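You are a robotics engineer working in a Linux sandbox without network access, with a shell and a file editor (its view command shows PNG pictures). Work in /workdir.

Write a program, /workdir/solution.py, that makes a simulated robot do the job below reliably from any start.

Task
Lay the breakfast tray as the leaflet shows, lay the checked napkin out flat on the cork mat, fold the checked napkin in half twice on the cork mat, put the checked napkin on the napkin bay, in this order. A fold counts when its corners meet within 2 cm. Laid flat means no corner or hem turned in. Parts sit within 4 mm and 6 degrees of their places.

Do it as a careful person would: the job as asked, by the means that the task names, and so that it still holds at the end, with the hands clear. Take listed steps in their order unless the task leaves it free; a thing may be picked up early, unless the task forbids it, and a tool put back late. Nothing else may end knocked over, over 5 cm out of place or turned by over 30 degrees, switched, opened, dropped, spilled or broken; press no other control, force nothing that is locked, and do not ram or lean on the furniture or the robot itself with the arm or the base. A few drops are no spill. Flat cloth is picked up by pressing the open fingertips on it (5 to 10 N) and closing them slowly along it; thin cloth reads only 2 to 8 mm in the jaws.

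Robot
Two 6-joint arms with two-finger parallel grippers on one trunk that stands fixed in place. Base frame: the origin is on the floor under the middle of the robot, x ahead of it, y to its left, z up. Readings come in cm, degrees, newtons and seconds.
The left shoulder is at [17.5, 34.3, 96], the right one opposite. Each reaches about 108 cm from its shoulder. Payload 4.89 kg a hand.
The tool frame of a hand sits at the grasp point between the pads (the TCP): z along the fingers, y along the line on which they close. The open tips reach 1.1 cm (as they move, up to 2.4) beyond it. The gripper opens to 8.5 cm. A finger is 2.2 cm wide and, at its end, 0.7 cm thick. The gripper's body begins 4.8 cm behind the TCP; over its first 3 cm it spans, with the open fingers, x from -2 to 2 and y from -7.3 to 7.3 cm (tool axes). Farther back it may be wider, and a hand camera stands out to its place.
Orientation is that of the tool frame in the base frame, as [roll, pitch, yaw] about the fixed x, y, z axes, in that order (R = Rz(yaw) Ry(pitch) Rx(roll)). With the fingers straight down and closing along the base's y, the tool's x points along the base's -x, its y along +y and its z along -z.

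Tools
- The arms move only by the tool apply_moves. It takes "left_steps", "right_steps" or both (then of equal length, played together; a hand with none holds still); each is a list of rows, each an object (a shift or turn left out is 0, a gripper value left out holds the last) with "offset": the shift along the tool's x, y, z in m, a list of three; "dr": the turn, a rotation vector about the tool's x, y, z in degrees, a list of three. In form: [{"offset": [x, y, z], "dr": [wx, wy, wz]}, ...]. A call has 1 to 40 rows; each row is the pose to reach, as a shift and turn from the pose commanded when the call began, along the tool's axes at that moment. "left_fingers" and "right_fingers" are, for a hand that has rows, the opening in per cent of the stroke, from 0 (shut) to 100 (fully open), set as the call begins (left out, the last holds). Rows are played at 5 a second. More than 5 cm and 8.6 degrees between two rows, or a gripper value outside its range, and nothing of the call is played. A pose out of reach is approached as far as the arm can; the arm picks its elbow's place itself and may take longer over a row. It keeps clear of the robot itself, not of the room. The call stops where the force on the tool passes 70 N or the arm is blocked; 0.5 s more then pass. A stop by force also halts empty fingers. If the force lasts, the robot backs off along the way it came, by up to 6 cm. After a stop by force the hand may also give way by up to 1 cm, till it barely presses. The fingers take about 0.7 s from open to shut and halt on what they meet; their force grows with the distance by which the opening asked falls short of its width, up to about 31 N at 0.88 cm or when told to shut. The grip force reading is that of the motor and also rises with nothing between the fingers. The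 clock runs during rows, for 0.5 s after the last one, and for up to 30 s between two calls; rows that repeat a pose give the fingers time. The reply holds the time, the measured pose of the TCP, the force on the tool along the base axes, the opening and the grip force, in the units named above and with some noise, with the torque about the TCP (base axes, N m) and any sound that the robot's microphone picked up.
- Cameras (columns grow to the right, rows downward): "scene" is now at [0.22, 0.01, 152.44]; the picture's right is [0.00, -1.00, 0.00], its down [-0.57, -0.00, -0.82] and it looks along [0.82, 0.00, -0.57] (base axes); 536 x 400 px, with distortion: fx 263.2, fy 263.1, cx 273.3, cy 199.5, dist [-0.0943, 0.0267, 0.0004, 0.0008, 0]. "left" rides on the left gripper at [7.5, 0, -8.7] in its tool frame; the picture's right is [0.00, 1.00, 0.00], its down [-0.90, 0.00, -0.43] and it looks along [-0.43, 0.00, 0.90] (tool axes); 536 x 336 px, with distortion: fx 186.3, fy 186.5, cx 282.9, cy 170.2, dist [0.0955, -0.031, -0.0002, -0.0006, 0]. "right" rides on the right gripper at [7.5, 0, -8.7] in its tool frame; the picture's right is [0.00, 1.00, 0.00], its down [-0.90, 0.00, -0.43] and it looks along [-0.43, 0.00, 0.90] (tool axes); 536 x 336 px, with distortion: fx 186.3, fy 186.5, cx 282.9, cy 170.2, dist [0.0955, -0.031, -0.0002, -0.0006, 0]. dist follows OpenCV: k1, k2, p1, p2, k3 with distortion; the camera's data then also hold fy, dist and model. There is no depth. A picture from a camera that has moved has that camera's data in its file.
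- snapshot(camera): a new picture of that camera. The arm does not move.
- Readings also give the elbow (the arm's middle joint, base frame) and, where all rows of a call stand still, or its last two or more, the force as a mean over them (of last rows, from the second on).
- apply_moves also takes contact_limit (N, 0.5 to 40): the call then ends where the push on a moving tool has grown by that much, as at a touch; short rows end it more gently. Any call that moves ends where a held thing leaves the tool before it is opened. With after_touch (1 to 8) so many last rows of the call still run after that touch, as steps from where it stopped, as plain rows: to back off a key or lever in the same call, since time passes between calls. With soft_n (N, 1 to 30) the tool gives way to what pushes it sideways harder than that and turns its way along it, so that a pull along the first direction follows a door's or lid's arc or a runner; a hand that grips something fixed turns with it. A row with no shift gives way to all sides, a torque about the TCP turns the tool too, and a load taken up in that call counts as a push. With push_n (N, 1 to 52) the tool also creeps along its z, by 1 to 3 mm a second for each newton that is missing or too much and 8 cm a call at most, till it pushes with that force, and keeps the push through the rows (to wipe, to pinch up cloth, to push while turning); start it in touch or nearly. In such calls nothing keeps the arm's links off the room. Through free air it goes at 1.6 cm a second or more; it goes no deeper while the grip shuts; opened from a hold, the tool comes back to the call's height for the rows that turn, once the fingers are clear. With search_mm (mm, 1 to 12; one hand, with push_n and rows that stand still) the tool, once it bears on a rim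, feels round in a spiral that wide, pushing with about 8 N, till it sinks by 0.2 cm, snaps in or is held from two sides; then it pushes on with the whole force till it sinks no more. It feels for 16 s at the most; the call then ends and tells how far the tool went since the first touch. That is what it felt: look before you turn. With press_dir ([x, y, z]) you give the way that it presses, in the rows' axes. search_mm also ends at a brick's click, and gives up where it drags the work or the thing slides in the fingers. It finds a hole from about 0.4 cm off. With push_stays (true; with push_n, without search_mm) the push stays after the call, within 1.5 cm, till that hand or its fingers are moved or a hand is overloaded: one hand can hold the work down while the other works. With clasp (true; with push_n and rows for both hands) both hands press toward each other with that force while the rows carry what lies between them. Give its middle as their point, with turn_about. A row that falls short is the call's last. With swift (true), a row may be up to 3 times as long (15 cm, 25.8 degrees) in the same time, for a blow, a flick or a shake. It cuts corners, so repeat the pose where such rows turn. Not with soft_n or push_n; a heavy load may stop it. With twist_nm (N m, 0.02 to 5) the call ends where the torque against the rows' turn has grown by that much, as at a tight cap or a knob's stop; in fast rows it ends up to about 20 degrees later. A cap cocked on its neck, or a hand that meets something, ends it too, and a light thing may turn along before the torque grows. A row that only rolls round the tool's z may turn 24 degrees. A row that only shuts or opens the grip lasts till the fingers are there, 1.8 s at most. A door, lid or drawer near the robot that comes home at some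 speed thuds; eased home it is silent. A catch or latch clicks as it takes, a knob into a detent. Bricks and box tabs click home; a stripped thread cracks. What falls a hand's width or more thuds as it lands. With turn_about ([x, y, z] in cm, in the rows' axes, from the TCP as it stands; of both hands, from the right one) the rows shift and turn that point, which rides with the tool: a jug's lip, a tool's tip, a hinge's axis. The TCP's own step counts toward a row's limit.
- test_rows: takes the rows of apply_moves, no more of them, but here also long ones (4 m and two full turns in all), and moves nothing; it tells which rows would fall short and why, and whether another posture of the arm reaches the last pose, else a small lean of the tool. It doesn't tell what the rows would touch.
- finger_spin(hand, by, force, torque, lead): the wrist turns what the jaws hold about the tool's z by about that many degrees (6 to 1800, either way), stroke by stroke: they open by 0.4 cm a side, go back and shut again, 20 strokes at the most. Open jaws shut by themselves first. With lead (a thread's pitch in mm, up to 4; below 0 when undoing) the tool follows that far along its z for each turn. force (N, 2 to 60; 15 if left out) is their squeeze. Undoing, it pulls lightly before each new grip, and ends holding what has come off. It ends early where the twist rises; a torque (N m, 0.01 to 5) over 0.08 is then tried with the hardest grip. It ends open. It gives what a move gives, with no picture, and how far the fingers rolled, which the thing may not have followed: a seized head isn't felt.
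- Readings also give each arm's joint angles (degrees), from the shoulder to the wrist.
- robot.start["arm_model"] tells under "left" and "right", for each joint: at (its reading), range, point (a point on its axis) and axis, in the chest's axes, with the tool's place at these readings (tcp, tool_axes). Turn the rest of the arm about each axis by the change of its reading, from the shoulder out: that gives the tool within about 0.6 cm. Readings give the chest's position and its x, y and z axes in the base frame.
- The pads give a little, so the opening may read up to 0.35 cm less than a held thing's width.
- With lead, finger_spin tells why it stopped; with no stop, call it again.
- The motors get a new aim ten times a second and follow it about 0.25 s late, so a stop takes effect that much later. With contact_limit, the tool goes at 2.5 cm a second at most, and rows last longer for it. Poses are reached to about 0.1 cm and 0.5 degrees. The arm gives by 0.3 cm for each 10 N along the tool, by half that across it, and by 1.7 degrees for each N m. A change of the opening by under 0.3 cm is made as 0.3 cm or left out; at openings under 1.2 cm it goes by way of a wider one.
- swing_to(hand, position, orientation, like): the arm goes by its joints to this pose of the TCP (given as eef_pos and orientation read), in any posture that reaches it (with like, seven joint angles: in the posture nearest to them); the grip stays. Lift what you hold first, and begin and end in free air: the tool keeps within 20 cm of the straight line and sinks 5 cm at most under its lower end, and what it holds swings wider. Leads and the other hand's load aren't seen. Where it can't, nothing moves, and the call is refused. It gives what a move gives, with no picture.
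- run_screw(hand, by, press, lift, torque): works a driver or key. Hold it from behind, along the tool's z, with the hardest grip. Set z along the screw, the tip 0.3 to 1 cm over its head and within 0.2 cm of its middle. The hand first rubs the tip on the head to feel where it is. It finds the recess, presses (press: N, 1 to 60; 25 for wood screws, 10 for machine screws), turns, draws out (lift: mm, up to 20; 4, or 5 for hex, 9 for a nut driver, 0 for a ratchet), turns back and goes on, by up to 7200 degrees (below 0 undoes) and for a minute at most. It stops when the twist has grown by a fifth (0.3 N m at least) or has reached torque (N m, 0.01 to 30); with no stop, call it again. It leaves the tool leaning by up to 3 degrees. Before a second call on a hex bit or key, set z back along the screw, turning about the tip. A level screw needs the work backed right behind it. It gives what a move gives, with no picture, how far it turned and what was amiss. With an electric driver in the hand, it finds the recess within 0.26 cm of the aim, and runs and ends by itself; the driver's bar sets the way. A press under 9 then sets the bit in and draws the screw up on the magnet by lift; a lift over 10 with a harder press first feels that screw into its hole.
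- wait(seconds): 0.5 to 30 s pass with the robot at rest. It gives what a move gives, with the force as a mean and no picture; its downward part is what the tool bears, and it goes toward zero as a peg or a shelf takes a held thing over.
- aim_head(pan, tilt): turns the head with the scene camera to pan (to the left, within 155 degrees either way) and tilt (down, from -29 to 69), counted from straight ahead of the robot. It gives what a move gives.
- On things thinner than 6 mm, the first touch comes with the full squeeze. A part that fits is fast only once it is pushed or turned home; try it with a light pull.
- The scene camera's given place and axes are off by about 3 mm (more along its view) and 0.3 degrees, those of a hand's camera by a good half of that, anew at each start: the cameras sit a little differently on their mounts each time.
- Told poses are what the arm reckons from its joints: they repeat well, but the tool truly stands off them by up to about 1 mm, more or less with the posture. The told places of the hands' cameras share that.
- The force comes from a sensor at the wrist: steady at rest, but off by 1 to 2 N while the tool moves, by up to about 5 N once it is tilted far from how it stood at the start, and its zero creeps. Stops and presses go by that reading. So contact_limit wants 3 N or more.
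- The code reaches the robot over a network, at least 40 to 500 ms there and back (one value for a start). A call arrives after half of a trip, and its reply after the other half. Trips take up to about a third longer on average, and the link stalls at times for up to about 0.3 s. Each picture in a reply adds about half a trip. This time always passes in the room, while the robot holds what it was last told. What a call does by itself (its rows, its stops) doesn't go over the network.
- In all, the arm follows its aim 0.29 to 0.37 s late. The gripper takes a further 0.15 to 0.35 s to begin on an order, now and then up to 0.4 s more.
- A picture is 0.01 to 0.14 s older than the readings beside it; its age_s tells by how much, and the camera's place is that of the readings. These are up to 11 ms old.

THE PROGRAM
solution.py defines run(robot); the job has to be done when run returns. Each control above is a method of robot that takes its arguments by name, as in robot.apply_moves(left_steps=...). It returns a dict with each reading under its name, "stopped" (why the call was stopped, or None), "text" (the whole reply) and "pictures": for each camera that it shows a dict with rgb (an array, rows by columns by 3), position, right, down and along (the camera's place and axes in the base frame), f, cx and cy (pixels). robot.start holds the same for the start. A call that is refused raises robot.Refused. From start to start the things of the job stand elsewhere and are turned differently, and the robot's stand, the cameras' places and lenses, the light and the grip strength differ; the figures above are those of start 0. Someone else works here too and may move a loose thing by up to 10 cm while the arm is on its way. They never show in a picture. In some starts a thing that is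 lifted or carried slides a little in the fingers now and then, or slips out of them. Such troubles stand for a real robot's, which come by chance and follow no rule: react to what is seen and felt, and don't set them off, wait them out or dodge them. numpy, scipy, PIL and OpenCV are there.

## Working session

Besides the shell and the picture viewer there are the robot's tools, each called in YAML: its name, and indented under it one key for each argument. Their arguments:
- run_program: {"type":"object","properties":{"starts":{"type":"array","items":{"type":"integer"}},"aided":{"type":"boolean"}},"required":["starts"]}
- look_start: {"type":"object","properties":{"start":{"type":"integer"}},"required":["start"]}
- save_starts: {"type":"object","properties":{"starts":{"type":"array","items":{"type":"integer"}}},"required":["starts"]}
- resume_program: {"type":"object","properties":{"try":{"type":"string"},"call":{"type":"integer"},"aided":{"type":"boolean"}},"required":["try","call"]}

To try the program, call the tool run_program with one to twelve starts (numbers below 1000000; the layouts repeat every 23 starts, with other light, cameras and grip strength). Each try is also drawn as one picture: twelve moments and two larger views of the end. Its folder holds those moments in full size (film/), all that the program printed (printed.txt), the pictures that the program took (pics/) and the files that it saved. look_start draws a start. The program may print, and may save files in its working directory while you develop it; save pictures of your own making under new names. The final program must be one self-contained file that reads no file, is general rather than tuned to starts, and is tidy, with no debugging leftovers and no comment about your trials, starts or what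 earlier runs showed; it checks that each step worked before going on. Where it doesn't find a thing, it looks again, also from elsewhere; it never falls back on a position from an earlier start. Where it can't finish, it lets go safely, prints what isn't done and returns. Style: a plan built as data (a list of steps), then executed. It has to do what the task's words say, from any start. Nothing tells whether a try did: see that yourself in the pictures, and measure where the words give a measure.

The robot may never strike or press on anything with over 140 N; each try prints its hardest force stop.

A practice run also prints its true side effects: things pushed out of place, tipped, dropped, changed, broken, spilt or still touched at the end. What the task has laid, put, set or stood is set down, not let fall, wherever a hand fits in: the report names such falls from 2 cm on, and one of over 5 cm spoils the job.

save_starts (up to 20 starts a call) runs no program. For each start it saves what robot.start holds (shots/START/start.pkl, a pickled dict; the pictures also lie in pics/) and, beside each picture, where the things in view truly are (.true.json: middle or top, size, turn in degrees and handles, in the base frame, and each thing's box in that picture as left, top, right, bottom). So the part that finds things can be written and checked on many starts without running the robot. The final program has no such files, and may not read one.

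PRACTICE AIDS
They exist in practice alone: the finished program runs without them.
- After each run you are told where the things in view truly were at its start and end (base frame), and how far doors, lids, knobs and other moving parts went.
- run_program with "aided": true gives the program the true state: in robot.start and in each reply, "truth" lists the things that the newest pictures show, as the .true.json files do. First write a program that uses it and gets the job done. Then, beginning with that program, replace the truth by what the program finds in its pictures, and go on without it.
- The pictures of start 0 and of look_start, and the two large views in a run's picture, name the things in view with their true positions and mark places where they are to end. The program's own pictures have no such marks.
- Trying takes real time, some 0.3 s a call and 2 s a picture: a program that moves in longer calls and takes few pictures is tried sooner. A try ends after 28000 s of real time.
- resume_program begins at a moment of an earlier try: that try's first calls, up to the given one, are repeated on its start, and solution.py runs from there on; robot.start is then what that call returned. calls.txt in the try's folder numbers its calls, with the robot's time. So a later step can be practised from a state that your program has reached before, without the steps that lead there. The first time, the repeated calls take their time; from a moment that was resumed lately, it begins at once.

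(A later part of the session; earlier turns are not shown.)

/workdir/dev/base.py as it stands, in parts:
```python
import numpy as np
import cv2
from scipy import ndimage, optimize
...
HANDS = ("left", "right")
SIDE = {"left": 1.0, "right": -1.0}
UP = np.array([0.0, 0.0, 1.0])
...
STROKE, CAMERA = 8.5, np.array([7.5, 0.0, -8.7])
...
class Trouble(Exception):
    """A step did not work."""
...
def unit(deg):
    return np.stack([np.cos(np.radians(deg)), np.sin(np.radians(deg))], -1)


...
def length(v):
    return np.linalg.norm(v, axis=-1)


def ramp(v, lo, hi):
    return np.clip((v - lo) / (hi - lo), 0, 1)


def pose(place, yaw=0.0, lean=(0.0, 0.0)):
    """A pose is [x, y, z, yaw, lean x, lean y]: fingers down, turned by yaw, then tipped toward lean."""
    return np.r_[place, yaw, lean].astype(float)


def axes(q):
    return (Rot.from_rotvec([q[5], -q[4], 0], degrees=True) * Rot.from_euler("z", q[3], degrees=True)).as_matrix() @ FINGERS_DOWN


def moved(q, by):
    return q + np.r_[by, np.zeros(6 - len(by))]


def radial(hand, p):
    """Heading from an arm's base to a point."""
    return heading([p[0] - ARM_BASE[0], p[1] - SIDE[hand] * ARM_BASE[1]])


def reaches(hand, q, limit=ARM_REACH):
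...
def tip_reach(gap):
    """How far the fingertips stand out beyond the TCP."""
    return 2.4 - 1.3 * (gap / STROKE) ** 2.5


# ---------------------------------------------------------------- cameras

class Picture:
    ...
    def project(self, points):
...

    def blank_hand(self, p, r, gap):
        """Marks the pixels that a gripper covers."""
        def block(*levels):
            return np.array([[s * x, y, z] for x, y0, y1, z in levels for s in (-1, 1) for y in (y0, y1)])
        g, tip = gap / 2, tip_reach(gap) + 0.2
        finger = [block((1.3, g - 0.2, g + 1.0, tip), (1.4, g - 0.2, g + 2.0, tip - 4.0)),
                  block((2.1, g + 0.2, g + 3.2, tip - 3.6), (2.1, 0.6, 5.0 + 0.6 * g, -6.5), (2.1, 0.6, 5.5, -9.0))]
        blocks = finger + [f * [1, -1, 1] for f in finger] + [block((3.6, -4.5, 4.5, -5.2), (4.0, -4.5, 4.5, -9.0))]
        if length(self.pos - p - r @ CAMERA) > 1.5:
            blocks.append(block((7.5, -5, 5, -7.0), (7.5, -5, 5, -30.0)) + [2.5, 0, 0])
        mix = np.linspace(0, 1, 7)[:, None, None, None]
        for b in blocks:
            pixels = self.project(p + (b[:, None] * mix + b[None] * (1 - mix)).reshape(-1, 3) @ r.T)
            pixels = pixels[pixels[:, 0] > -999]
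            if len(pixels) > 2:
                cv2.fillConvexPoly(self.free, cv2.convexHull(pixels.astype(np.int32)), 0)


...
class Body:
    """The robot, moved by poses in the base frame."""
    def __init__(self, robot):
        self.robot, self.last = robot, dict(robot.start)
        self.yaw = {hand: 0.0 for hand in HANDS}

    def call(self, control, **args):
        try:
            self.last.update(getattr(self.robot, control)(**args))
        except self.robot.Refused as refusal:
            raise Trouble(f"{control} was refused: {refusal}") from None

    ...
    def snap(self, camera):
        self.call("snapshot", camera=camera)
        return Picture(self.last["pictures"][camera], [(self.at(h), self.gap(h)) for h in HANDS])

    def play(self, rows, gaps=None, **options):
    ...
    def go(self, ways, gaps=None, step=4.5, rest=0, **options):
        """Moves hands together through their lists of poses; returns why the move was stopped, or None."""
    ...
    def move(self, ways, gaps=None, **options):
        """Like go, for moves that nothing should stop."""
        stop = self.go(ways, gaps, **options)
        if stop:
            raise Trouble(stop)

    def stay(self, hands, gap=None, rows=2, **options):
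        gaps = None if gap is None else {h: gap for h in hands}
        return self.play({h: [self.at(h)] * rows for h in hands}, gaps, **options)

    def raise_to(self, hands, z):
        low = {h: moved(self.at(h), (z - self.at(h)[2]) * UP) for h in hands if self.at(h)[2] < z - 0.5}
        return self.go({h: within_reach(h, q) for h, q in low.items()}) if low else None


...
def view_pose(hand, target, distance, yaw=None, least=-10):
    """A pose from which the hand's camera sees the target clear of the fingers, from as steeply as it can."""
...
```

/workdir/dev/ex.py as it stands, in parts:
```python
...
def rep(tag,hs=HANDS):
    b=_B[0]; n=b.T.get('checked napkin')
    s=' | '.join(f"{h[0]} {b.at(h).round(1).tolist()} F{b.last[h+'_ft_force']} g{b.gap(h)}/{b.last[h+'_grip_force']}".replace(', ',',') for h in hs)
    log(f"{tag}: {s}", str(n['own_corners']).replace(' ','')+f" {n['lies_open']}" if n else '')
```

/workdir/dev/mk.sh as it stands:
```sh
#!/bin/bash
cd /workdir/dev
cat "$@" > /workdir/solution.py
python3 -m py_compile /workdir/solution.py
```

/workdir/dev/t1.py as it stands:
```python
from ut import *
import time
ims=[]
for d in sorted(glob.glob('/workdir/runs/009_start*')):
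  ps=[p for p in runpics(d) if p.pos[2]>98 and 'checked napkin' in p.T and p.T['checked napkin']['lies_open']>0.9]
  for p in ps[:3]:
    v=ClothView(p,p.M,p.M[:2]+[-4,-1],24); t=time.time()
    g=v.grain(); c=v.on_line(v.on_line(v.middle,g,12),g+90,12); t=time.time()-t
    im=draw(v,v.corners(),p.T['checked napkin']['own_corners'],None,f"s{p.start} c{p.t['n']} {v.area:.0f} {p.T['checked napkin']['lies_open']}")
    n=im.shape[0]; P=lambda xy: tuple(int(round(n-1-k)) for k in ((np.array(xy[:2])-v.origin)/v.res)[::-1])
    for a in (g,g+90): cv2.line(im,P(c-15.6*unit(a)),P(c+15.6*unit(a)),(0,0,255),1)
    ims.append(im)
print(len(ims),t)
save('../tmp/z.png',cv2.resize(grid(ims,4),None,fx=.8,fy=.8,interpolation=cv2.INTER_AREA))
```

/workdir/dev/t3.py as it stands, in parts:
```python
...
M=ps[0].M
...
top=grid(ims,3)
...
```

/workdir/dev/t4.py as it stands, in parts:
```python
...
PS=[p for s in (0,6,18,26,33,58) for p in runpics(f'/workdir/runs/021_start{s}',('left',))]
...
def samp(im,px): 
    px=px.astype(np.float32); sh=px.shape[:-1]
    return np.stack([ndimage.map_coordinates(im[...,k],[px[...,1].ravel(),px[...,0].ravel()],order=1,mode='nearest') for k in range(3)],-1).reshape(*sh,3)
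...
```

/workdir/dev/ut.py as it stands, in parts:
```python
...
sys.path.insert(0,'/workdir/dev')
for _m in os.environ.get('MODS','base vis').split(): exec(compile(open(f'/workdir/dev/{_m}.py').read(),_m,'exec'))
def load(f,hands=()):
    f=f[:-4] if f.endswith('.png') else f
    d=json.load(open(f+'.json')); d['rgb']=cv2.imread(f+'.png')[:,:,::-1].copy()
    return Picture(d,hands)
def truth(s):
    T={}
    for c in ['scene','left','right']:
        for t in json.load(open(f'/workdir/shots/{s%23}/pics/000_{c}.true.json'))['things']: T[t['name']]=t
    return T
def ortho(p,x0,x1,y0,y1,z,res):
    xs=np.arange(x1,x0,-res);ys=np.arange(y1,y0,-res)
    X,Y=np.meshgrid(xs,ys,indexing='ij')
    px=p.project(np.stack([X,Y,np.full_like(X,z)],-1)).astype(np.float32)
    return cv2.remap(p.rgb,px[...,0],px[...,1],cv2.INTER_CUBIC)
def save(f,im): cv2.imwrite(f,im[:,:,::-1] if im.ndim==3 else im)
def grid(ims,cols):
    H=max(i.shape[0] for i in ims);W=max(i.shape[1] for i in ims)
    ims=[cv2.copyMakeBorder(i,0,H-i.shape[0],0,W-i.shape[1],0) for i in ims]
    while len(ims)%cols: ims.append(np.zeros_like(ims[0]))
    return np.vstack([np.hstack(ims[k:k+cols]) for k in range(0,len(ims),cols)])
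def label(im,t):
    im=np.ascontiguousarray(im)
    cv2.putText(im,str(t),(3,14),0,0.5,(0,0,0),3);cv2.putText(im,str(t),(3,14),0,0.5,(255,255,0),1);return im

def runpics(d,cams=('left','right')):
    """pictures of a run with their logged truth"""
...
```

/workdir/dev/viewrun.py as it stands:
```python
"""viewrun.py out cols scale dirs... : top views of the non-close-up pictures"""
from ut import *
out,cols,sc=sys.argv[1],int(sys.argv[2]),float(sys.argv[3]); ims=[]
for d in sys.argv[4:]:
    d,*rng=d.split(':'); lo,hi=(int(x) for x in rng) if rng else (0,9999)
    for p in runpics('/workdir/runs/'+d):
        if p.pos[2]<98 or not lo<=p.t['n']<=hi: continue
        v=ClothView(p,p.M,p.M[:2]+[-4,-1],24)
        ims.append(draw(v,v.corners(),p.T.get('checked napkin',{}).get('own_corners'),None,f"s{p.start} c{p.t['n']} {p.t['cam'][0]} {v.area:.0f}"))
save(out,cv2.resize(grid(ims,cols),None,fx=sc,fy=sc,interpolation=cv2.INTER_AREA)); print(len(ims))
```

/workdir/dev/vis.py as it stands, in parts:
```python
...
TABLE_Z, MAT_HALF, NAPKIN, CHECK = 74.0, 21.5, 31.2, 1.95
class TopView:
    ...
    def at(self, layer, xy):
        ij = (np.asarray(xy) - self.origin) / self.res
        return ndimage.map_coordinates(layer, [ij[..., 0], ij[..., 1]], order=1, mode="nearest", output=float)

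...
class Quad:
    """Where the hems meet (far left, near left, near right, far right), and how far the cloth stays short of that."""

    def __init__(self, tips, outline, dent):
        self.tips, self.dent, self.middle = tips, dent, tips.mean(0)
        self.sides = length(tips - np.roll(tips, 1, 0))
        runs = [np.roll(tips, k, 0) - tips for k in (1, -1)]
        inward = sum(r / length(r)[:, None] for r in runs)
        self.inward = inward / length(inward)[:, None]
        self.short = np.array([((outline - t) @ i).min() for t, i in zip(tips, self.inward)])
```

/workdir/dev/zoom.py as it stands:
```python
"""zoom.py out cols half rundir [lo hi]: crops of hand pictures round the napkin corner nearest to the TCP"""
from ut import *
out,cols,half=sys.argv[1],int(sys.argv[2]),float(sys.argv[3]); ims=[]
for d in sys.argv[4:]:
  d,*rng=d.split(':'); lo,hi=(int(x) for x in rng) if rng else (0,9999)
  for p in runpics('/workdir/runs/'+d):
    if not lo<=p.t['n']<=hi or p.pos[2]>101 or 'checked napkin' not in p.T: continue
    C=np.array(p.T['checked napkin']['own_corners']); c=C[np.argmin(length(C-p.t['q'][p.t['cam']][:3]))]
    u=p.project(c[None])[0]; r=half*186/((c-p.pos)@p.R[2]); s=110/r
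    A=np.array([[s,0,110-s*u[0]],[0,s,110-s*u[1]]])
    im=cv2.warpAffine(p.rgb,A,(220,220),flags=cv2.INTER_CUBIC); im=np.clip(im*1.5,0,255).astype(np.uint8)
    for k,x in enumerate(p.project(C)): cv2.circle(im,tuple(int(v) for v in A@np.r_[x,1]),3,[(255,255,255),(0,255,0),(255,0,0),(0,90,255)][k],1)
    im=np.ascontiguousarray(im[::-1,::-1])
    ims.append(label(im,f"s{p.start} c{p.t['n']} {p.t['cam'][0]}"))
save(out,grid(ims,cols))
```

```bash
cd /workdir/dev; cat > t5.py <<'E'
exec(open('t4.py').read().split('def well')[0])
np.set_printoptions(suppress=True,linewidth=200)
def feat(p):
    L=p.log; f=np.dstack([L[...,0]-L[...,1],L[...,1]-L[...,2],L.mean(-1)])
    m=(f[...,0]<-0.05)&(f[...,1]>0.08)&(p.free>0); ref=np.median(f[m],0); return f-ref,ref
for p in PS: p.ft,p.ref=feat(p)
print(np.array([p.ref for p in PS[::5]]).round(2))
S={'juice glass':[(1.5,2),(1.5,5)],'salt shaker':[(0.8,2),(0.8,3)],'marmalade pot':[(2.2,4.4),(0.6,3.6)],'egg cup':[(2.15,3.8),(1,3.5)],'marmalade pot lid':[(1.6,1),(0.3,2.5)],'boiled egg':[(1.2,3)]}
for n,cs in S.items():
  for r,z in cs:
    F=[]
    for i,p in enumerate(PS):
        if n not in p.T or i%5==2: continue
        c=np.array(p.T[n]['centre'][:2]); px=p.project(np.c_[c+r*A,np.full(len(A),74.4+z)])
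        ok=p.free[np.clip(px[:,1].astype(int),0,335),np.clip(px[:,0].astype(int),0,535)]>0
        F.append(samp(p.ft,px[ok]))
    F=np.vstack(F); print(n,r,z,np.percentile(F,[10,50,90],axis=0).T.round(2).tolist())
for n,(x,y,r) in {'blue':(-9,55,1),'cork':(-17,17,3),'bay':(-8,34,6),'insert':(10,34.5,2),'table':(0,72,5)}.items():
    F=np.vstack([samp(p.ft,p.project(np.c_[p.M[:2]+[x,y]+r*A,np.full(len(A),74.4)])) for p in PS[::5]]); print(n,np.percentile(F,[10,50,90],axis=0).T.round(2).tolist())
E
python3 t5.py
cat > t6.py <<'E'
from ut import *
ims=[]
for s in range(24,36):
    p=load(f'/workdir/shots/{s}/pics/000_scene.png'); ims.append(label(ortho(p,45,130,-70,100,74,0.4),s))
save('../tmp/s.png',grid(ims,4))
E
python3 t6.py
```

```text
[[-0.17  0.2   4.72]
 [-0.16  0.23  4.65]
 [-0.14  0.21  4.86]
 [-0.12  0.28  4.68]
 [-0.16  0.21  4.73]
 [-0.17  0.21  4.55]]
juice glass 1.5 2 [[-0.37, -0.32, -0.21], [-0.05, 0.04, 0.12], [-0.52, -0.39, -0.27]]
juice glass 1.5 5 [[-0.36, -0.32, -0.16], [-0.01, 0.06, 0.14], [-0.5, -0.42, -0.18]]
salt shaker 0.8 2 [[0.14, 0.17, 0.18], [-0.22, -0.17, -0.12], [0.14, 0.47, 0.62]]
salt shaker 0.8 3 [[0.13, 0.17, 0.2], [-0.23, -0.17, -0.11], [-0.09, 0.41, 0.6]]
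marmalade pot 2.2 4.4 [[0.35, 0.72, 0.86], [-0.2, 0.03, 0.23], [-0.54, -0.18, 0.02]]
marmalade pot 0.6 3.6 [[0.71, 0.8, 0.87], [0.38, 0.73, 1.06], [-1.19, -0.87, -0.63]]
egg cup 2.15 3.8 [[-0.07, -0.03, -0.0], [-0.29, -0.25, -0.16], [-0.3, 0.06, 0.25]]
egg cup 1 3.5 [[-0.11, -0.08, -0.04], [-0.3, -0.27, -0.23], [-1.02, -0.75, -0.22]]
marmalade pot lid 1.6 1 [[0.7, 0.85, 0.93], [0.01, 0.12, 0.21], [-0.53, -0.22, 0.08]]
marmalade pot lid 0.3 2.5 [[0.78, 0.83, 0.91], [0.07, 0.11, 0.2], [-0.27, -0.11, -0.01]]
boiled egg 1.2 3 [[0.45, 0.47, 0.49], [0.12, 0.17, 0.2], [-0.27, -0.12, 0.16]]
blue [[-0.08, -0.06, -0.04], [-0.39, -0.38, -0.36], [-0.44, -0.35, -0.25]]
cork [[0.35, 0.37, 0.39], [0.15, 0.17, 0.18], [0.08, 0.14, 0.21]]
bay [[0.38, 0.42, 0.47], [0.2, 0.23, 0.27], [-0.18, 0.02, 0.15]]
insert [[0.52, 0.54, 0.56], [0.14, 0.17, 0.19], [-0.55, -0.42, -0.34]]
table [[-0.02, -0.0, 0.01], [-0.0, 0.01, 0.02], [-0.14, -0.07, 0.04]]
```

View /workdir/tmp/s.png

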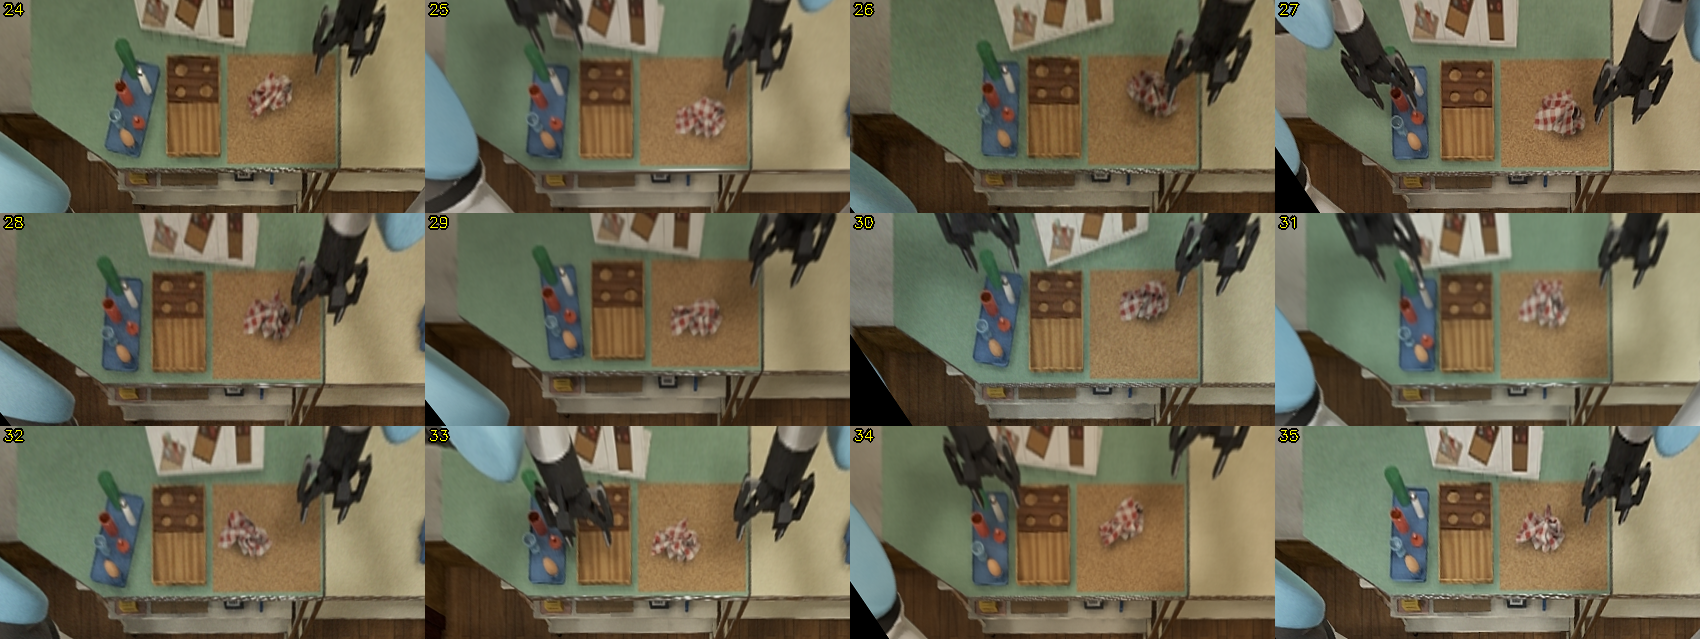

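```bash
cd /workdir/dev
python3 - <<'E'
s=open('base.py').read()
s=s.replace('''    def blank_hand(self''','''    def sample(self, layer, pixels, nearest=False):
        """A layer's values at pixels of any shape; 0 outside the picture."""
        flat = pixels.reshape(-1, 2).astype(np.float32)
        flat = np.pad(flat, ((0, -len(flat) % 1000), (0, 0))).reshape(-1, 1000, 2)
        values = cv2.remap(layer, flat, None, cv2.INTER_NEAREST if nearest else cv2.INTER_LINEAR)
        return values.reshape(-1, *layer.shape[2:])[:pixels[..., 0].size].reshape(*pixels.shape[:-1], *layer.shape[2:])

    def shows(self, pixels):
        return self.sample(self.free, pixels, True) > 0

    @cached_property
    def log(self):
        return cv2.GaussianBlur(np.log(self.rgb.astype(np.float32) + 8), (0, 0), 0.6)

    @cached_property
    def tint(self):
        """Redness, yellowness and brightness, each counted from those of the green table top."""
        tint = np.dstack([self.log[..., 0] - self.log[..., 1], self.log[..., 1] - self.log[..., 2], self.log.mean(-1)])
        table = (tint[..., 0] < -0.03) & (tint[..., 1] > 0.06) & (tint[..., 2] > 3.9) & (self.free > 0)
        return tint - (np.median(tint[table], 0) if table.sum() > 300 else np.float32([-0.15, 0.22, 4.7]))

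    def blank_hand(self''').replace('import numpy as np\n','from dataclasses import dataclass\nfrom functools import cached_property\n\nimport numpy as np\n',1)
s=s.replace('''def pose(place''','''def circle(radius, z=0.0, count=48):
    return np.c_[radius * unit(np.arange(count) * 360 / count), np.full(count, z)]


def grid(half, step):
    """Level offsets that fill a rectangle."""
    x, y = (np.arange(-h, h + 1e-6, step) for h in np.broadcast_to(half, 2))
    return np.stack(np.meshgrid(x, y, [0.0], indexing="ij"), -1)[:, :, 0]


def pose(place''')
open('base.py','w').write(s)
s=open('ut.py').read().replace('def grid(','def tile(').replace("'base vis'","'base vis see'"); open('ut.py','w').write(s)
E
sed -i 's/\bgrid(/tile(/g' zoom.py viewrun.py t1.py t3.py t6.py
cat > see.py <<'E'


# ---------------------------------------------------------------- seeing the trays and the crockery

TRAY_SIZE, TRAY_FLOOR, TRAY_RIM, WELL_TOP = (38.0, 21.0), 74.6, 75.8, 75.0
CROCKERY_FLOOR, BAY = 74.4, np.array([-8.4, 0.0])

# Ranges of redness, yellowness and brightness (see Picture.tint).
COLOURS = {"green": [(-0.55, -0.16), (-0.12, 0.4), (-1.2, 0.3)],
           "white": [(0.10, 0.27), (-0.28, -0.05), (-0.3, 1.5)],
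           "red": [(0.62, 1.4), (-0.15, 0.3), (-1.0, 0.8)],
           "marmalade": [(0.6, 1.4), (0.3, 1.8), (-2.0, -0.2)],
           "pale blue": [(-0.15, 0.06), (-0.31, -0.13), (-1.5, 0.8)],
           "shell": [(0.39, 0.56), (0.07, 0.27), (-0.5, 0.6)]}


@dataclass
class Part:
    """A round thing. Rings are (height over its foot, radius)."""
    name: str
    outline: list       # rings that span its silhouette
    rims: list          # rings that show as edges from above
    patches: list       # rings with their colour
    grip: tuple         # height of the fingertips and width where it is held

    @property
    def height(self):
        return max(z for z, _ in self.outline)

    @property
    def radius(self):
        return max(r for _, r in self.outline)


EGG_RINGS = [(2.55 - (2.55 if a < 90 else 3.05) * unit(a)[0], 2.15 * unit(a)[1]) for a in range(45, 181, 9)]
GLASS = Part("juice glass", [(0, 2.38), (7.5, 2.8)], [(7.5, 2.8)], [(1.5, 1.6, "green"), (6, 2, "green")], (3.6, 5.6))
SALT = Part("salt shaker", [(0, 1.4), (0.4, 1.5), (2, 1.48), (5.7, 1.25), (6.5, 0.7)], [],
            [(1, 0.9, "white"), (2.5, 0.9, "white")], (1.8, 2.9))
POT = Part("marmalade pot", [(0, 2.35), (4.4, 2.4)], [(4.4, 2.4), (4.4, 1.95)],
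           [(4.4, 2.18, "red"), (3.8, 0.9, "marmalade")], (1.4, 4.8))
CUP = Part("egg cup", [(0, 1.9), (3.8, 2.35)], [(3.8, 2.35), (3.8, 1.95)],
           [(3.8, 2.15, "pale blue"), (3.5, 1.1, "pale blue")], (1.5, 4.7))
LID = Part("marmalade pot lid", [(0.6, 2.45), (0.9, 2.45), (2.9, 0.6)], [],
           [(0.9, 1.9, "red"), (1.2, 1.0, "red"), (2.4, 0.3, "red")], (1.7, 1.5))
EGG = Part("boiled egg", EGG_RINGS, [], [(2.7, 1.6, "shell"), (4, 0.7, "shell")], (2.0, 4.3))
PARTS = (SALT, GLASS, CUP, POT, EGG, LID)

# The wells of the breakfast tray: place from the tray's middle, and radius.
WELLS = {"far left": (14.25, 4.75, 2.52), "far right": (14.62, -5.27, 1.63),
         "near left": (5.65, 4.95, 2.05), "near right": (6.05, -5.03, 2.55)}


def find_board(pic, size, around, within, step):
    """The middle of a wooden or cork rectangle on the green table, or None."""
    half = np.array(size) / 2
    places = np.r_[around[:2], TABLE_Z + 0.3] + grid(half + within + 3, step)
    pixels = pic.project(places)
    red, yellow, _ = np.moveaxis(pic.sample(pic.tint, pixels), -1, 0)
    warm = ramp(red, 0.15, 0.28) * ramp(yellow, -0.5, -0.3) * pic.shows(pixels)
    green = ramp(np.hypot(red, yellow), 0.22, 0.12) * pic.shows(pixels)

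    def total(layer, grown):
        box = 2 * np.round((half + grown) / step).astype(int) + 1
        return ndimage.uniform_filter(layer, box, mode="constant") * box.prod()

    def band(layer, inner, outer):
        return (total(layer, outer) - total(layer, inner)) / (total(np.ones_like(layer), outer) - total(np.ones_like(layer), inner)).max()

    score = band(warm - green, -2, 0) + band(green - warm, 0, 2) + band(warm - green, -half.min(), 0)
    best = np.unravel_index(np.argmax(score), score.shape)
    return (places[best][:2], score[best]) if score[best] > 1.5 else None


def find_well(pic, near, radius):
    """The middle of an empty well's rim, or None."""
    rays = circle(1.0)
    middle = np.r_[near[:2], WELL_TOP]
    for slack in (1.0, 0.6):
        points = middle + rays[:, None] * (radius + np.arange(slack, -slack, -0.03))[:, None]
        pixels = pic.project(points)
        slope = length(ndimage.gaussian_filter1d(pic.sample(pic.log, pixels), 1.5, axis=1, order=1))
        edges = (slope == ndimage.maximum_filter1d(slope, 5, axis=1)) & (slope > 0.45 * slope.max(1, keepdims=True))
        edges[:, :2] = False
        rim = points[np.arange(len(rays)), edges.argmax(1), :2][pic.shows(pixels).all(1) & edges.any(1)]
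        if len(rim) < 36:
            return None
        fit = optimize.least_squares(lambda c: length(rim - c[:2]) - c[2], np.r_[middle[:2], radius], loss="cauchy", f_scale=0.06)
        middle[:2] = fit.x[:2]
    return middle if np.median(np.abs(fit.fun)) < 0.08 and abs(fit.x[2] - radius) < 0.2 else None


def colour_match(pic, part, feet):
    """How well the picture has the part's colours if it stands at each of these places (0 to 1)."""
    shares = []
    for z, radius, colour in part.patches:
        pixels = pic.project(feet[..., None, :] + circle(radius, z, 10))
        low, high = np.array(COLOURS[colour]).T
        tint = pic.sample(pic.tint, pixels)
        match = ramp(np.maximum(low - tint, tint - high).max(-1), 0.06, 0.0)
        shares.append((match * pic.shows(pixels)).mean(-1))
    return np.prod(shares, axis=0) ** (1 / len(shares))


def contour(pic, part, foot):
    """Points of the part that show as edges, from its foot, and the edges' normals in the picture."""
    cloud = np.vstack([circle(r, z) for z, r in part.outline])
    hull = cloud[cv2.convexHull(pic.project(foot + cloud).astype(np.float32), returnPoints=False).ravel()]
    points, normals = [], []
    for loop in [hull] + [circle(r, z) for z, r in part.rims]:
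        loop = np.vstack([loop, loop[:1]])
        run = np.r_[0, np.cumsum(length(np.diff(pic.project(foot + loop), axis=0)))]
        loop = np.stack([np.interp(np.linspace(0, run[-1], 48, endpoint=False), run, c) for c in loop.T], -1)
        along = pic.project(foot + np.roll(loop, 1, 0)) - pic.project(foot + np.roll(loop, -1, 0))
        points.append(loop)
        normals.append(along[:, ::-1] * [1, -1] / (length(along)[:, None] + 1e-9))
    return np.vstack(points), np.vstack(normals)


def edge_match(pic, part, foot, offsets):
    """How sharply the part's edges show if it stands at each offset from foot (0 to 1)."""
    points, normals = contour(pic, part, foot)
    pixels = pic.project(foot + offsets[..., None, :] + points)
    step = length(pic.sample(pic.log, pixels + normals) - pic.sample(pic.log, pixels - normals))
    shown = pic.shows(pixels)
    return (step / (step + 0.4) * shown).sum(-1) / np.maximum(shown.sum(-1), 0.6 * len(points))


def find_part(pic, part, around, within):
    """Where the part stands upright, at the height of around: (foot, score), or None."""
    feet = around + grid(within, 0.4)
    match = ndimage.gaussian_filter(colour_match(pic, part, feet), 0.8)
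    peaks = np.flatnonzero((match == ndimage.maximum_filter(match, 5)) & (match > 0.3))
    found = []
    for foot in feet.reshape(-1, 3)[peaks[np.argsort(-match.ravel()[peaks])][:8]]:
        for half, step in ((1.2, 0.12), (0.16, 0.02)):
            offsets = grid(half, step).reshape(-1, 3)
            score = edge_match(pic, part, foot, offsets)
            if step > 0.1:
                score *= colour_match(pic, part, foot + offsets) ** 0.5
            foot = foot + offsets[np.argmax(score)]
        found.append((foot, score.max() * colour_match(pic, part, foot) ** 0.5))
    return max(found, key=lambda f: f[1], default=None)
E
cat > t7.py <<'E'
from ut import *
import time
np.set_printoptions(suppress=True,linewidth=200,precision=2)
E=[]
for s in range(40):
    p=load(f'/workdir/shots/{s}/pics/000_scene.png'); M=np.array(truth(s)['napkin bay']['top'][:2])+[8.4,-34.5]
    a=find_board(p,TRAY_SIZE,[85,15],np.array([25,50]),0.5); m=find_board(p,(43,43),[85,0],np.array([25,50]),0.5)
    E.append(np.r_[np.r_[a[0]-M-[0,34.5],a[1]] if a else [9]*3, np.r_[m[0]-M,m[1]] if m else [9]*3])
E=np.array(E); print(np.sort(E,0)[[0,1,2,20,-3,-2,-1]])
PS=[p for s in (0,6,18,26,33,58) for p in runpics(f'/workdir/runs/021_start{s}',('left',))]
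for p in PS[::5]: print(find_board(p,TRAY_SIZE,p.M[:2]+[1,34],3,0.25)[0]-p.M[:2], find_board(p,(43,43),p.M[:2]+[1,1],3,0.25)[0]-p.M[:2])
R={}
for i,p in enumerate(PS):
    ws=[(find_well(p,p.M[:2]+[0.3,34.2]+w[:2],w[2]),w) for w in WELLS.values()]
    e=[f[:2]-p.M[:2]-[0,34.5]-w[:2] for f,w in ws if f is not None]
    e=np.mean(e,0) if e else np.zeros(2)
    out=f"s{p.start} v{i%5} wells {sum(f is not None for f,w in ws)} {e}"; t=time.time()
    for part in PARTS:
        c=np.array(truth(p.start)[part.name]['centre'][:2]); z=74.7 if part is EGG else 74.4
        f=find_part(p,part,np.r_[p.M[:2]+[0,61],z],(24,14))
        vis=p.shows(p.project(np.r_[c,z]+np.vstack([circle(r,h) for h,r in part.outline]))).mean()
        R.setdefault((part.name,i%5),[]).append(np.r_[f[0][:2]-c-e,f[1],vis] if f else [9,9,0,vis])
    if i<5: print(out,round(time.time()-t,2))
for k,r in sorted(R.items()):
    r=np.array(r); ok=length(r[:,:2])<1
    if r[:,3].min()>0.5 or ok.any(): print(k,ok.sum(),'vis',r[:,3].min().round(1),r[ok,:2].mean(0),r[ok,:2].std(0),'score',r[ok,2].min().round(2),'wrong',r[~ok,2])
    else: print(k,'hidden',r[:,2].max().round(2))
E
python3 t7.py
```

```text
[[ 0.    0.    2.14 -0.5  -0.5   2.03]
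 [ 0.    0.    2.2  -0.5  -0.5   2.12]
 [ 0.    0.    2.31 -0.5  -0.5   2.13]
 [ 1.    1.    2.5   0.5   0.5   2.4 ]
 [ 1.5   1.5   2.58  1.    1.    2.57]
 [ 1.5   1.5   2.58  1.5   1.    2.6 ]
 [ 3.5   1.5   2.59  1.5   1.    2.61]]
[ 0.25 34.75] [0.5  0.25]
[-0.25 34.25] [-0.25  0.  ]
[ 0.  34.5] [0. 0.]
[ 0.25 34.25] [0.5 0. ]
[ 0.25 34.5 ] [0.5 0. ]
[ 0.  34.5] [0.   0.25]
s0 v0 wells 1 [-0.15  0.  ] 0.35
s0 v1 wells 3 [0.07 0.29] 0.35
s0 v2 wells 4 [0.13 0.15] 0.34
s0 v3 wells 4 [0.1  0.28] 0.38
s0 v4 wells 0 [0. 0.] 0.35
('boiled egg', 0) 6 vis 1.0 [ 0.17 -0.21] [0.27 0.14] score 0.59 wrong []
('boiled egg', 1) 1 vis 0.2 [0.19 0.14] [0. 0.] score 0.5 wrong [0.28 0.   0.22 0.22 0.28]
('boiled egg', 2) hidden 0.0
('boiled egg', 3) hidden 0.15
('boiled egg', 4) 6 vis 1.0 [0.14 0.  ] [0.21 0.14] score 0.58 wrong []
('egg cup', 0) 6 vis 1.0 [ 0.1  -0.15] [0.27 0.14] score 0.56 wrong []
('egg cup', 1) 6 vis 1.0 [ 0.08 -0.06] [0.09 0.12] score 0.6 wrong []
('egg cup', 2) hidden 0.11
('egg cup', 3) hidden 0.0
('egg cup', 4) 6 vis 1.0 [-0.01 -0.08] [0.15 0.14] score 0.61 wrong []
('juice glass', 0) 6 vis 1.0 [-0.04 -0.28] [0.19 0.11] score 0.39 wrong []
('juice glass', 1) 6 vis 1.0 [-0.15 -0.06] [0.07 0.11] score 0.36 wrong []
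('juice glass', 2) 5 vis 0.6 [-0.15 -0.31] [0.15 0.18] score 0.17 wrong [0.21]
('juice glass', 3) 6 vis 1.0 [-0.06 -0.05] [0.08 0.13] score 0.31 wrong []
('juice glass', 4) hidden 0.0
('marmalade pot', 0) 6 vis 1.0 [ 0.01 -0.32] [0.19 0.12] score 0.52 wrong []
('marmalade pot', 1) 6 vis 1.0 [ 0.02 -0.04] [0.02 0.12] score 0.6 wrong []
('marmalade pot', 2) hidden 0.0
('marmalade pot', 3) 6 vis 1.0 [ 0.09 -0.06] [0.03 0.14] score 0.54 wrong []
('marmalade pot', 4) 6 vis 1.0 [-0.11 -0.08] [0.11 0.12] score 0.58 wrong []
('marmalade pot lid', 0) 6 vis 1.0 [ 0.08 -0.1 ] [0.25 0.12] score 0.55 wrong []
('marmalade pot lid', 1) 6 vis 1.0 [ 0.05 -0.03] [0.08 0.1 ] score 0.56 wrong []
('marmalade pot lid', 2) 1 vis 0.0 [ 0.09 -0.13] [0. 0.] score 0.55 wrong [0.   0.36 0.   0.12 0.  ]
('marmalade pot lid', 3) 2 vis 0.2 [ 0.3  -0.03] [0.16 0.15] score 0.37 wrong [0.2  0.23 0.16 0.23]
('marmalade pot lid', 4) 6 vis 1.0 [-0.03 -0.04] [0.16 0.13] score 0.57 wrong []
('salt shaker', 0) 6 vis 1.0 [ 0.03 -0.2 ] [0.23 0.16] score 0.58 wrong []
('salt shaker', 1) 6 vis 1.0 [-0.   -0.08] [0.04 0.08] score 0.57 wrong []
('salt shaker', 2) 6 vis 1.0 [ 0.01 -0.24] [0.04 0.14] score 0.5 wrong []
('salt shaker', 3) 6 vis 1.0 [ 0.05 -0.05] [0.04 0.09] score 0.5 wrong []
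('salt shaker', 4) 6 vis 0.4 [-0.24 -0.07] [0.16 0.14] score 0.27 wrong []
```

```bash
cd /workdir/dev; python3 - <<'E'
s=open('base.py').read()
s=s.replace('''        self.yaw = {hand: 0.0 for hand in HANDS}
''','''        self.yaw = {hand: 0.0 for hand in HANDS}
        self.mount_error = {hand: np.zeros(6) for hand in HANDS}
''')
s=s.replace('''        return Picture(self.last["pictures"][camera], [(self.at(h), self.gap(h)) for h in HANDS])
''','''        pic = Picture(self.last["pictures"][camera], [(self.at(h), self.gap(h)) for h in HANDS])
        if camera in HANDS:
            shift, turn = self.mount_error[camera].reshape(2, 3) @ axes(self.at(camera)).T
            pic.pos, pic.R = pic.pos + shift, Rot.from_rotvec(turn).apply(pic.R)
        return pic
''')
s=s.replace('''# ---------------------------------------------------------------- cameras
''','''def hand_points(q, gap):
    """Points on the faces of the fingers, the gripper's body and its camera that can meet something below."""
    g, tip = gap / 2, tip_reach(gap)
    finger = [(1.1, g, tip), (1.1, g + 0.8, tip), (1.1, g + 1.4, tip - 1.8), (1.3, g + 1.7, tip - 3.2),
              (1.9, g + 2.8, tip - 4.2), (2.0, 4.8 + 0.6 * g, -4.8), (3.6, 2.0, -5.2)]
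    points = [(sx * x, sy * y, z) for x, y, z in finger for sx in (-1, 0, 1) for sy in (-1, 1)]
    points += [(x, y, z) for x, z in ((5.5, -7.3), (8.0, -7.3), (10.0, -8.5), (10.0, -12.0)) for y in (-2.6, 0, 2.6)]
    return q[:3] + np.array(points) @ axes(q).T


def clearance(points, things):
    """The least distance from the points to upright cylinders, each given as (foot, radius, height)."""
    return min([np.maximum(length(points[:, :2] - foot[:2]) - radius, points[:, 2] - foot[2] - height).min()
                for foot, radius, height in things], default=np.inf)


# ---------------------------------------------------------------- cameras
''')
open('base.py','w').write(s)
s=open('see.py').read()
s=s.replace("grip: tuple         # height of the fingertips and width where it is held","grip: tuple         # where it is held: height, width, and depth between the fingers")
for a,b in [('(3.6, 5.6))','(7.0, 5.6, 2.8))'),('(1.8, 2.9))','(3.2, 2.9, 1.0))'),('(1.4, 4.8))','(3.4, 4.8, 1.2))'),('(1.5, 4.7))','(3.7, 4.7, 1.5))'),('(1.7, 1.5))','(2.3, 1.5, 0.6))'),('(2.0, 4.3))','(2.55, 4.3, 0.5))')]:
    assert a in s; s=s.replace(a,b)
s=s.replace('@dataclass\n','@dataclass(eq=False)\n')
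open('see.py','w').write(s)
E
cat > tray.py <<'E'


# ---------------------------------------------------------------- laying the tray

HOVER_Z, JAW_ROOM, EGG_RING = 86.5, 1.8, 0.3
SEAT_IN = {CUP: 2.0, POT: 3.9}      # height of the foot of what sits in these, over their own foot


class Table:
    """What is known of the table: where the tray, its wells, the mat and the parts are."""

    def __init__(self):
        self.tray = self.mat = None
        self.wells, self.feet = {}, {}

    def things(self, but=()):
        return [(foot, part.radius, part.height) for part, foot in self.feet.items() if part not in but]


class TrayWork:
    """The left hand's work with the crockery."""

    def __init__(self, body, table):
        self.body, self.table = body, table

    def travel(self, q, gap=STROKE):
        """Goes to a pose that is above all the crockery."""
        self.body.raise_to(["left"], HOVER_Z)
        self.body.move({"left": q}, {"left": gap}, rest=2)

    def view(self, target, distance, yaw=None):
        self.travel(view_pose("left", np.r_[target[:2], WELL_TOP], distance, yaw))
        return self.body.snap("left")

    def find_boards(self):
        body, table = self.body, self.table
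        body.move({h: pose([42, 62 * SIDE[h], 104]) for h in HANDS})
        for pan, tilt in ((0, 42), (20, 35), (-20, 35), (0, 55)):
            body.call("aim_head", pan=pan, tilt=tilt)
            pic = body.snap("scene")
            tray, mat = (find_board(pic, size, [85, 5], np.array([25, 55]), 0.5) for size in (TRAY_SIZE, MAT_SIZE))
            if tray is not None and mat is not None:
                break
        else:
            raise Trouble("the breakfast tray and the cork mat are not to be seen")
        pic = self.view(tray - [4, 5], 45, 0)
        table.tray, table.mat = (find_board(pic, size, rough, 4, 0.25) for size, rough in ((TRAY_SIZE, tray), (MAT_SIZE, mat)))
        if table.tray is None or table.mat is None:
            raise Trouble("the hand's camera does not find the tray and the mat again")

    def measure_wells(self):
        """Sights the wells from several sides, and solves for their places and for how the camera sits on the hand."""
        body, table = self.body, self.table
        middle = table.tray + np.mean(list(WELLS.values()), 0)[:2]
        ahead, sightings = radial("left", middle), []
        for distance, turn in ((30, 0), (20, -50), (20, 50), (20, 0)):
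            pic = self.view(middle, distance, ahead + turn)
            r = axes(body.at("left"))
            for k, well in enumerate(WELLS.values()):
                seen = find_well(pic, table.tray + well[:2], well[2])
                if seen is not None:
                    ray = seen - pic.pos
                    onto = np.eye(3) - np.outer(ray, UP) / ray[2]
                    effect = onto @ np.hstack([r, np.cross(r.T, ray).T])
                    sightings.append((k, seen, effect, 20 / length(ray)))
        if len({k for k, *_ in sightings}) < len(WELLS):
            raise Trouble("not every well of the tray is to be seen")

        def misfit(x):
            off = [(seen + effect @ x[:6] - np.r_[x[6:].reshape(-1, 2)[k], 0])[:2] * weight for k, seen, effect, weight in sightings]
            return np.r_[np.ravel(off) / 0.05, x[:3] / 0.17, x[3:6] / np.radians(0.2)]

        first = np.ravel([table.tray + well[:2] for well in WELLS.values()])
        fit = optimize.least_squares(misfit, np.r_[np.zeros(6), first], loss="soft_l1")
        body.mount_error["left"] += fit.x[:6]
        table.wells = {name: np.r_[xy, TRAY_FLOOR] for name, xy in zip(WELLS, fit.x[6:].reshape(-1, 2))}
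        log("mount", fit.x[:3], np.degrees(fit.x[3:6]), len(sightings), "rms", np.std(fit.fun[:-6]) * 0.05, "wells", np.array(list(table.wells.values()))[:, :2])

    def sight(self, pic, part, around, within, least=0.3):
        found = find_part(pic, part, around, within)
        log("  sight", part.name, found[0] if found else None, found[1] if found else 0)
        if found is None or found[1] < least:
            return None
        self.table.feet[part] = found[0]
        return found[0]

    def take_stock(self, parts):
        """Looks for parts beside the tray, from other sides too if one of them is not seen."""
        area, missing = self.table.tray + [0, 25], list(parts)
        for shift, distance, yaw in (([-4, -2], 38, 0), ([8, -2], 26, -30), ([-10, -2], 26, 30), ([0, -14], 36, 0)):
            pic = self.view(area + shift, distance, yaw)
            missing = [part for part in missing if self.sight(
                pic, part, np.r_[area + [0, shift[1]], CROCKERY_FLOOR + EGG_RING * (part is EGG)], (26, 17)) is None]
            if not missing:
                return
        for part in missing:
            self.table.feet.pop(part, None)

    @staticmethod
    def holding(part, foot, yaw, tilt):
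        height, width, depth = part.grip
        q = pose(foot + height * UP, yaw, tilt * unit(yaw))
        return moved(q, (depth - tip_reach(width)) * axes(q)[:, 2])

    def grips(self, part, foot, seat, base):
        """Poses to take the part and to set it down, with one lean, as clear of the other things as may be."""
        things, gap = self.table.things(but=(part, base)), part.grip[1] + JAW_ROOM

        def best(place, tilt):
            options = [(-np.inf, None)]
            for turn in range(-90, 91, 10):
                q = self.holding(part, place, radial("left", place) + turn, tilt)
                if reaches("left", q) and reaches("left", np.r_[q[:2], HOVER_Z, q[3:]]):
                    options.append((min(1.5, clearance(hand_points(q, gap), things)) - abs(turn) / 150, q))
            return max(options, key=lambda o: o[0])

        pairs = [(best(foot, tilt), best(seat, tilt), tilt) for tilt in range(0, 41, 4)]
        take, put, _ = max(pairs, key=lambda p: p[0][0] + p[1][0] - p[2] / 25)
        if take[1] is None or put[1] is None:
            raise Trouble(f"the {part.name} is out of reach")
        log("  grips", take[1], take[0], put[1], put[0])
        return take[1], put[1]

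    def pick(self, part, seat, base):
        """Takes the part; returns the pose at which it then sits on its seat."""
        body, feet = self.body, self.table.feet
        gap = min(STROKE, part.grip[1] + JAW_ROOM)
        for _ in range(4):
            if part not in feet:
                self.take_stock([part])
            if part not in feet:
                raise Trouble(f"the {part.name} is not to be found")
            expected = feet.pop(part)
            take, put = self.grips(part, expected, seat, base)
            self.travel(np.r_[take[:2], HOVER_Z, take[3:]])
            foot = self.sight(body.snap("left"), part, expected, 11)
            if foot is not None and length(foot - expected) < 0.8:
                break
        else:
            raise Trouble(f"the {part.name} does not stay where it is seen")
        take = moved(take, foot - expected)
        body.move({"left": np.r_[take[:2], max(HOVER_Z - 2, take[2]), take[3:]]}, {"left": gap}, rest=3)
        if body.go({"left": take}, step=0.5, rest=1, contact_limit=5):
            raise Trouble(f"the fingers met something on the way to the {part.name}")
        seen = self.sight(body.snap("left"), part, foot, 1.5, 0.2)
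        if seen is None or length(seen - foot) > 0.6:
            raise Trouble(f"the {part.name} is no longer between the fingers")
        aside = axes(take)[:, 0] * [1, 1, 0]
        askew = ((seen + foot) / 2 - foot - body.at("left")[:3] + take[:3]) @ aside / length(aside) ** 2
        body.stay(["left"], 0, rows=5)
        rep("gripped", ["left"])
        if abs(body.gap("left") - part.grip[1]) > 0.7:
            raise Trouble(f"the {part.name} is not in the grip")
        del feet[part]
        return moved(put, -askew * axes(put)[:, 0] * [1, 1, 0] + (body.at("left")[2] - take[2]) * UP), foot

    def carry(self, part, foot, put, seat):
        """Brings the part over its seat, no higher than it takes to clear the rims and the other things."""
        body, things = self.body, self.table.things()
        take = body.at("left")
        for z in np.arange(max(TRAY_RIM + 1.3, seat[2] + 2.2), HOVER_Z, 0.5):
            way = [moved(take, (z - foot[2]) * UP), moved(put, (z - seat[2]) * UP)]
            mix = np.linspace(0, 1, 25)
            load = np.vstack([np.r_[foot[:2] + s * (seat - foot)[:2], z] + circle(part.radius, 0, 12) for s in mix])
            hand = np.vstack([hand_points(way[0] + s * (way[1] - way[0]), part.grip[1]) for s in mix])
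            if clearance(np.vstack([load, hand]), things) > 1.0:
                break
        log("  carry at", z)
        body.move({"left": [way[0], way[0], way[1]]}, step=2.5, rest=1)
        rep("carried", ["left"])

    def set_down(self, part, put, base):
        body = self.body
        body.move({"left": moved(put, 2.0 * UP)}, step=2, rest=1)
        if not body.go({"left": moved(put, -1.0 * UP)}, step=0.2, contact_limit=3.5):
            raise Trouble(f"the {part.name} met nothing at its place")
        body.stay(["left"], rows=2)
        high = body.at("left")[2] - put[2]
        rep(f"touched {high:.2f}", ["left"])
        if high > 0.2 and part is not EGG:
            body.stay(["left"], rows=3, push_n=8, search_mm=4, press_dir=(-axes(put)[2]).tolist())
            rep(f"searched {body.at('left')[2] - put[2]:.2f} " + body.last["text"][:0], ["left"])
        body.stay(["left"], min(STROKE, part.grip[1] + JAW_ROOM), rows=5)

    def seat_of(self, place):
        if place in SEAT_IN:
            return self.table.feet[place] + SEAT_IN[place] * UP
        return self.table.wells[place]

    def lay(self, part, place):
        body = self.body
        seat, base = self.seat_of(place), place if place in SEAT_IN else None
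        put, foot = self.pick(part, seat, base)
        self.carry(part, foot, put, seat)
        self.set_down(part, put, base)
        self.travel(np.r_[put[:2], max(HOVER_Z, seat[2] + part.height + 4), put[3:]])
        seen = self.sight(body.snap("left"), part, seat, 4, 0.2)
        t = body.T.get(part.name)
        log("LAID", part.name, None if seen is None else seen - seat, t and (t["centre"], t["tilt"], t["foot_top_z"]))
        if seen is None or length(seen - seat) > 0.25:
            raise Trouble(f"the {part.name} does not sit in its place")
E
python3 - <<'E'
s=open('see.py').read()
s=s.replace("return (places[best][:2], score[best]) if score[best] > 1.5 else None","return places[best][:2] if score[best] > 1.5 else None")
s=s.replace("CROCKERY_FLOOR, BAY =","MAT_SIZE = (2 * MAT_HALF, 2 * MAT_HALF)\nCROCKERY_FLOOR, BAY =")
open('see.py','w').write(s)
E
cat > e15.py <<'E'

def run(robot):
    b = Body(robot); t=Table(); w=TrayWork(b,t)
    try:
        w.find_boards(); w.measure_wells(); w.take_stock(PARTS)
        for part,place in [(SALT,'far right'),(GLASS,'far left'),(CUP,'near left'),(POT,'near right'),(EGG,CUP),(LID,POT)]:
            for k in range(3):
                try:
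                    w.lay(part,place); break
                except Trouble as e:
                    log('TROUBLE',str(e)); print(e)
                    if 'does not sit' in str(e) and part in t.feet: break
                    b.stay(['left'],part.grip[1]+1.8,rows=4)
        w.view(t.tray+[10,0],26)
    except Exception: print(traceback.format_exc()[-400:])
E
./mk.sh base.py vis.py see.py ex.py tray.py e15.py; python3 -c "import sys; sys.path.insert(0,'..'); import solution"; rm -f log.txt
```

```text
(no output)
```

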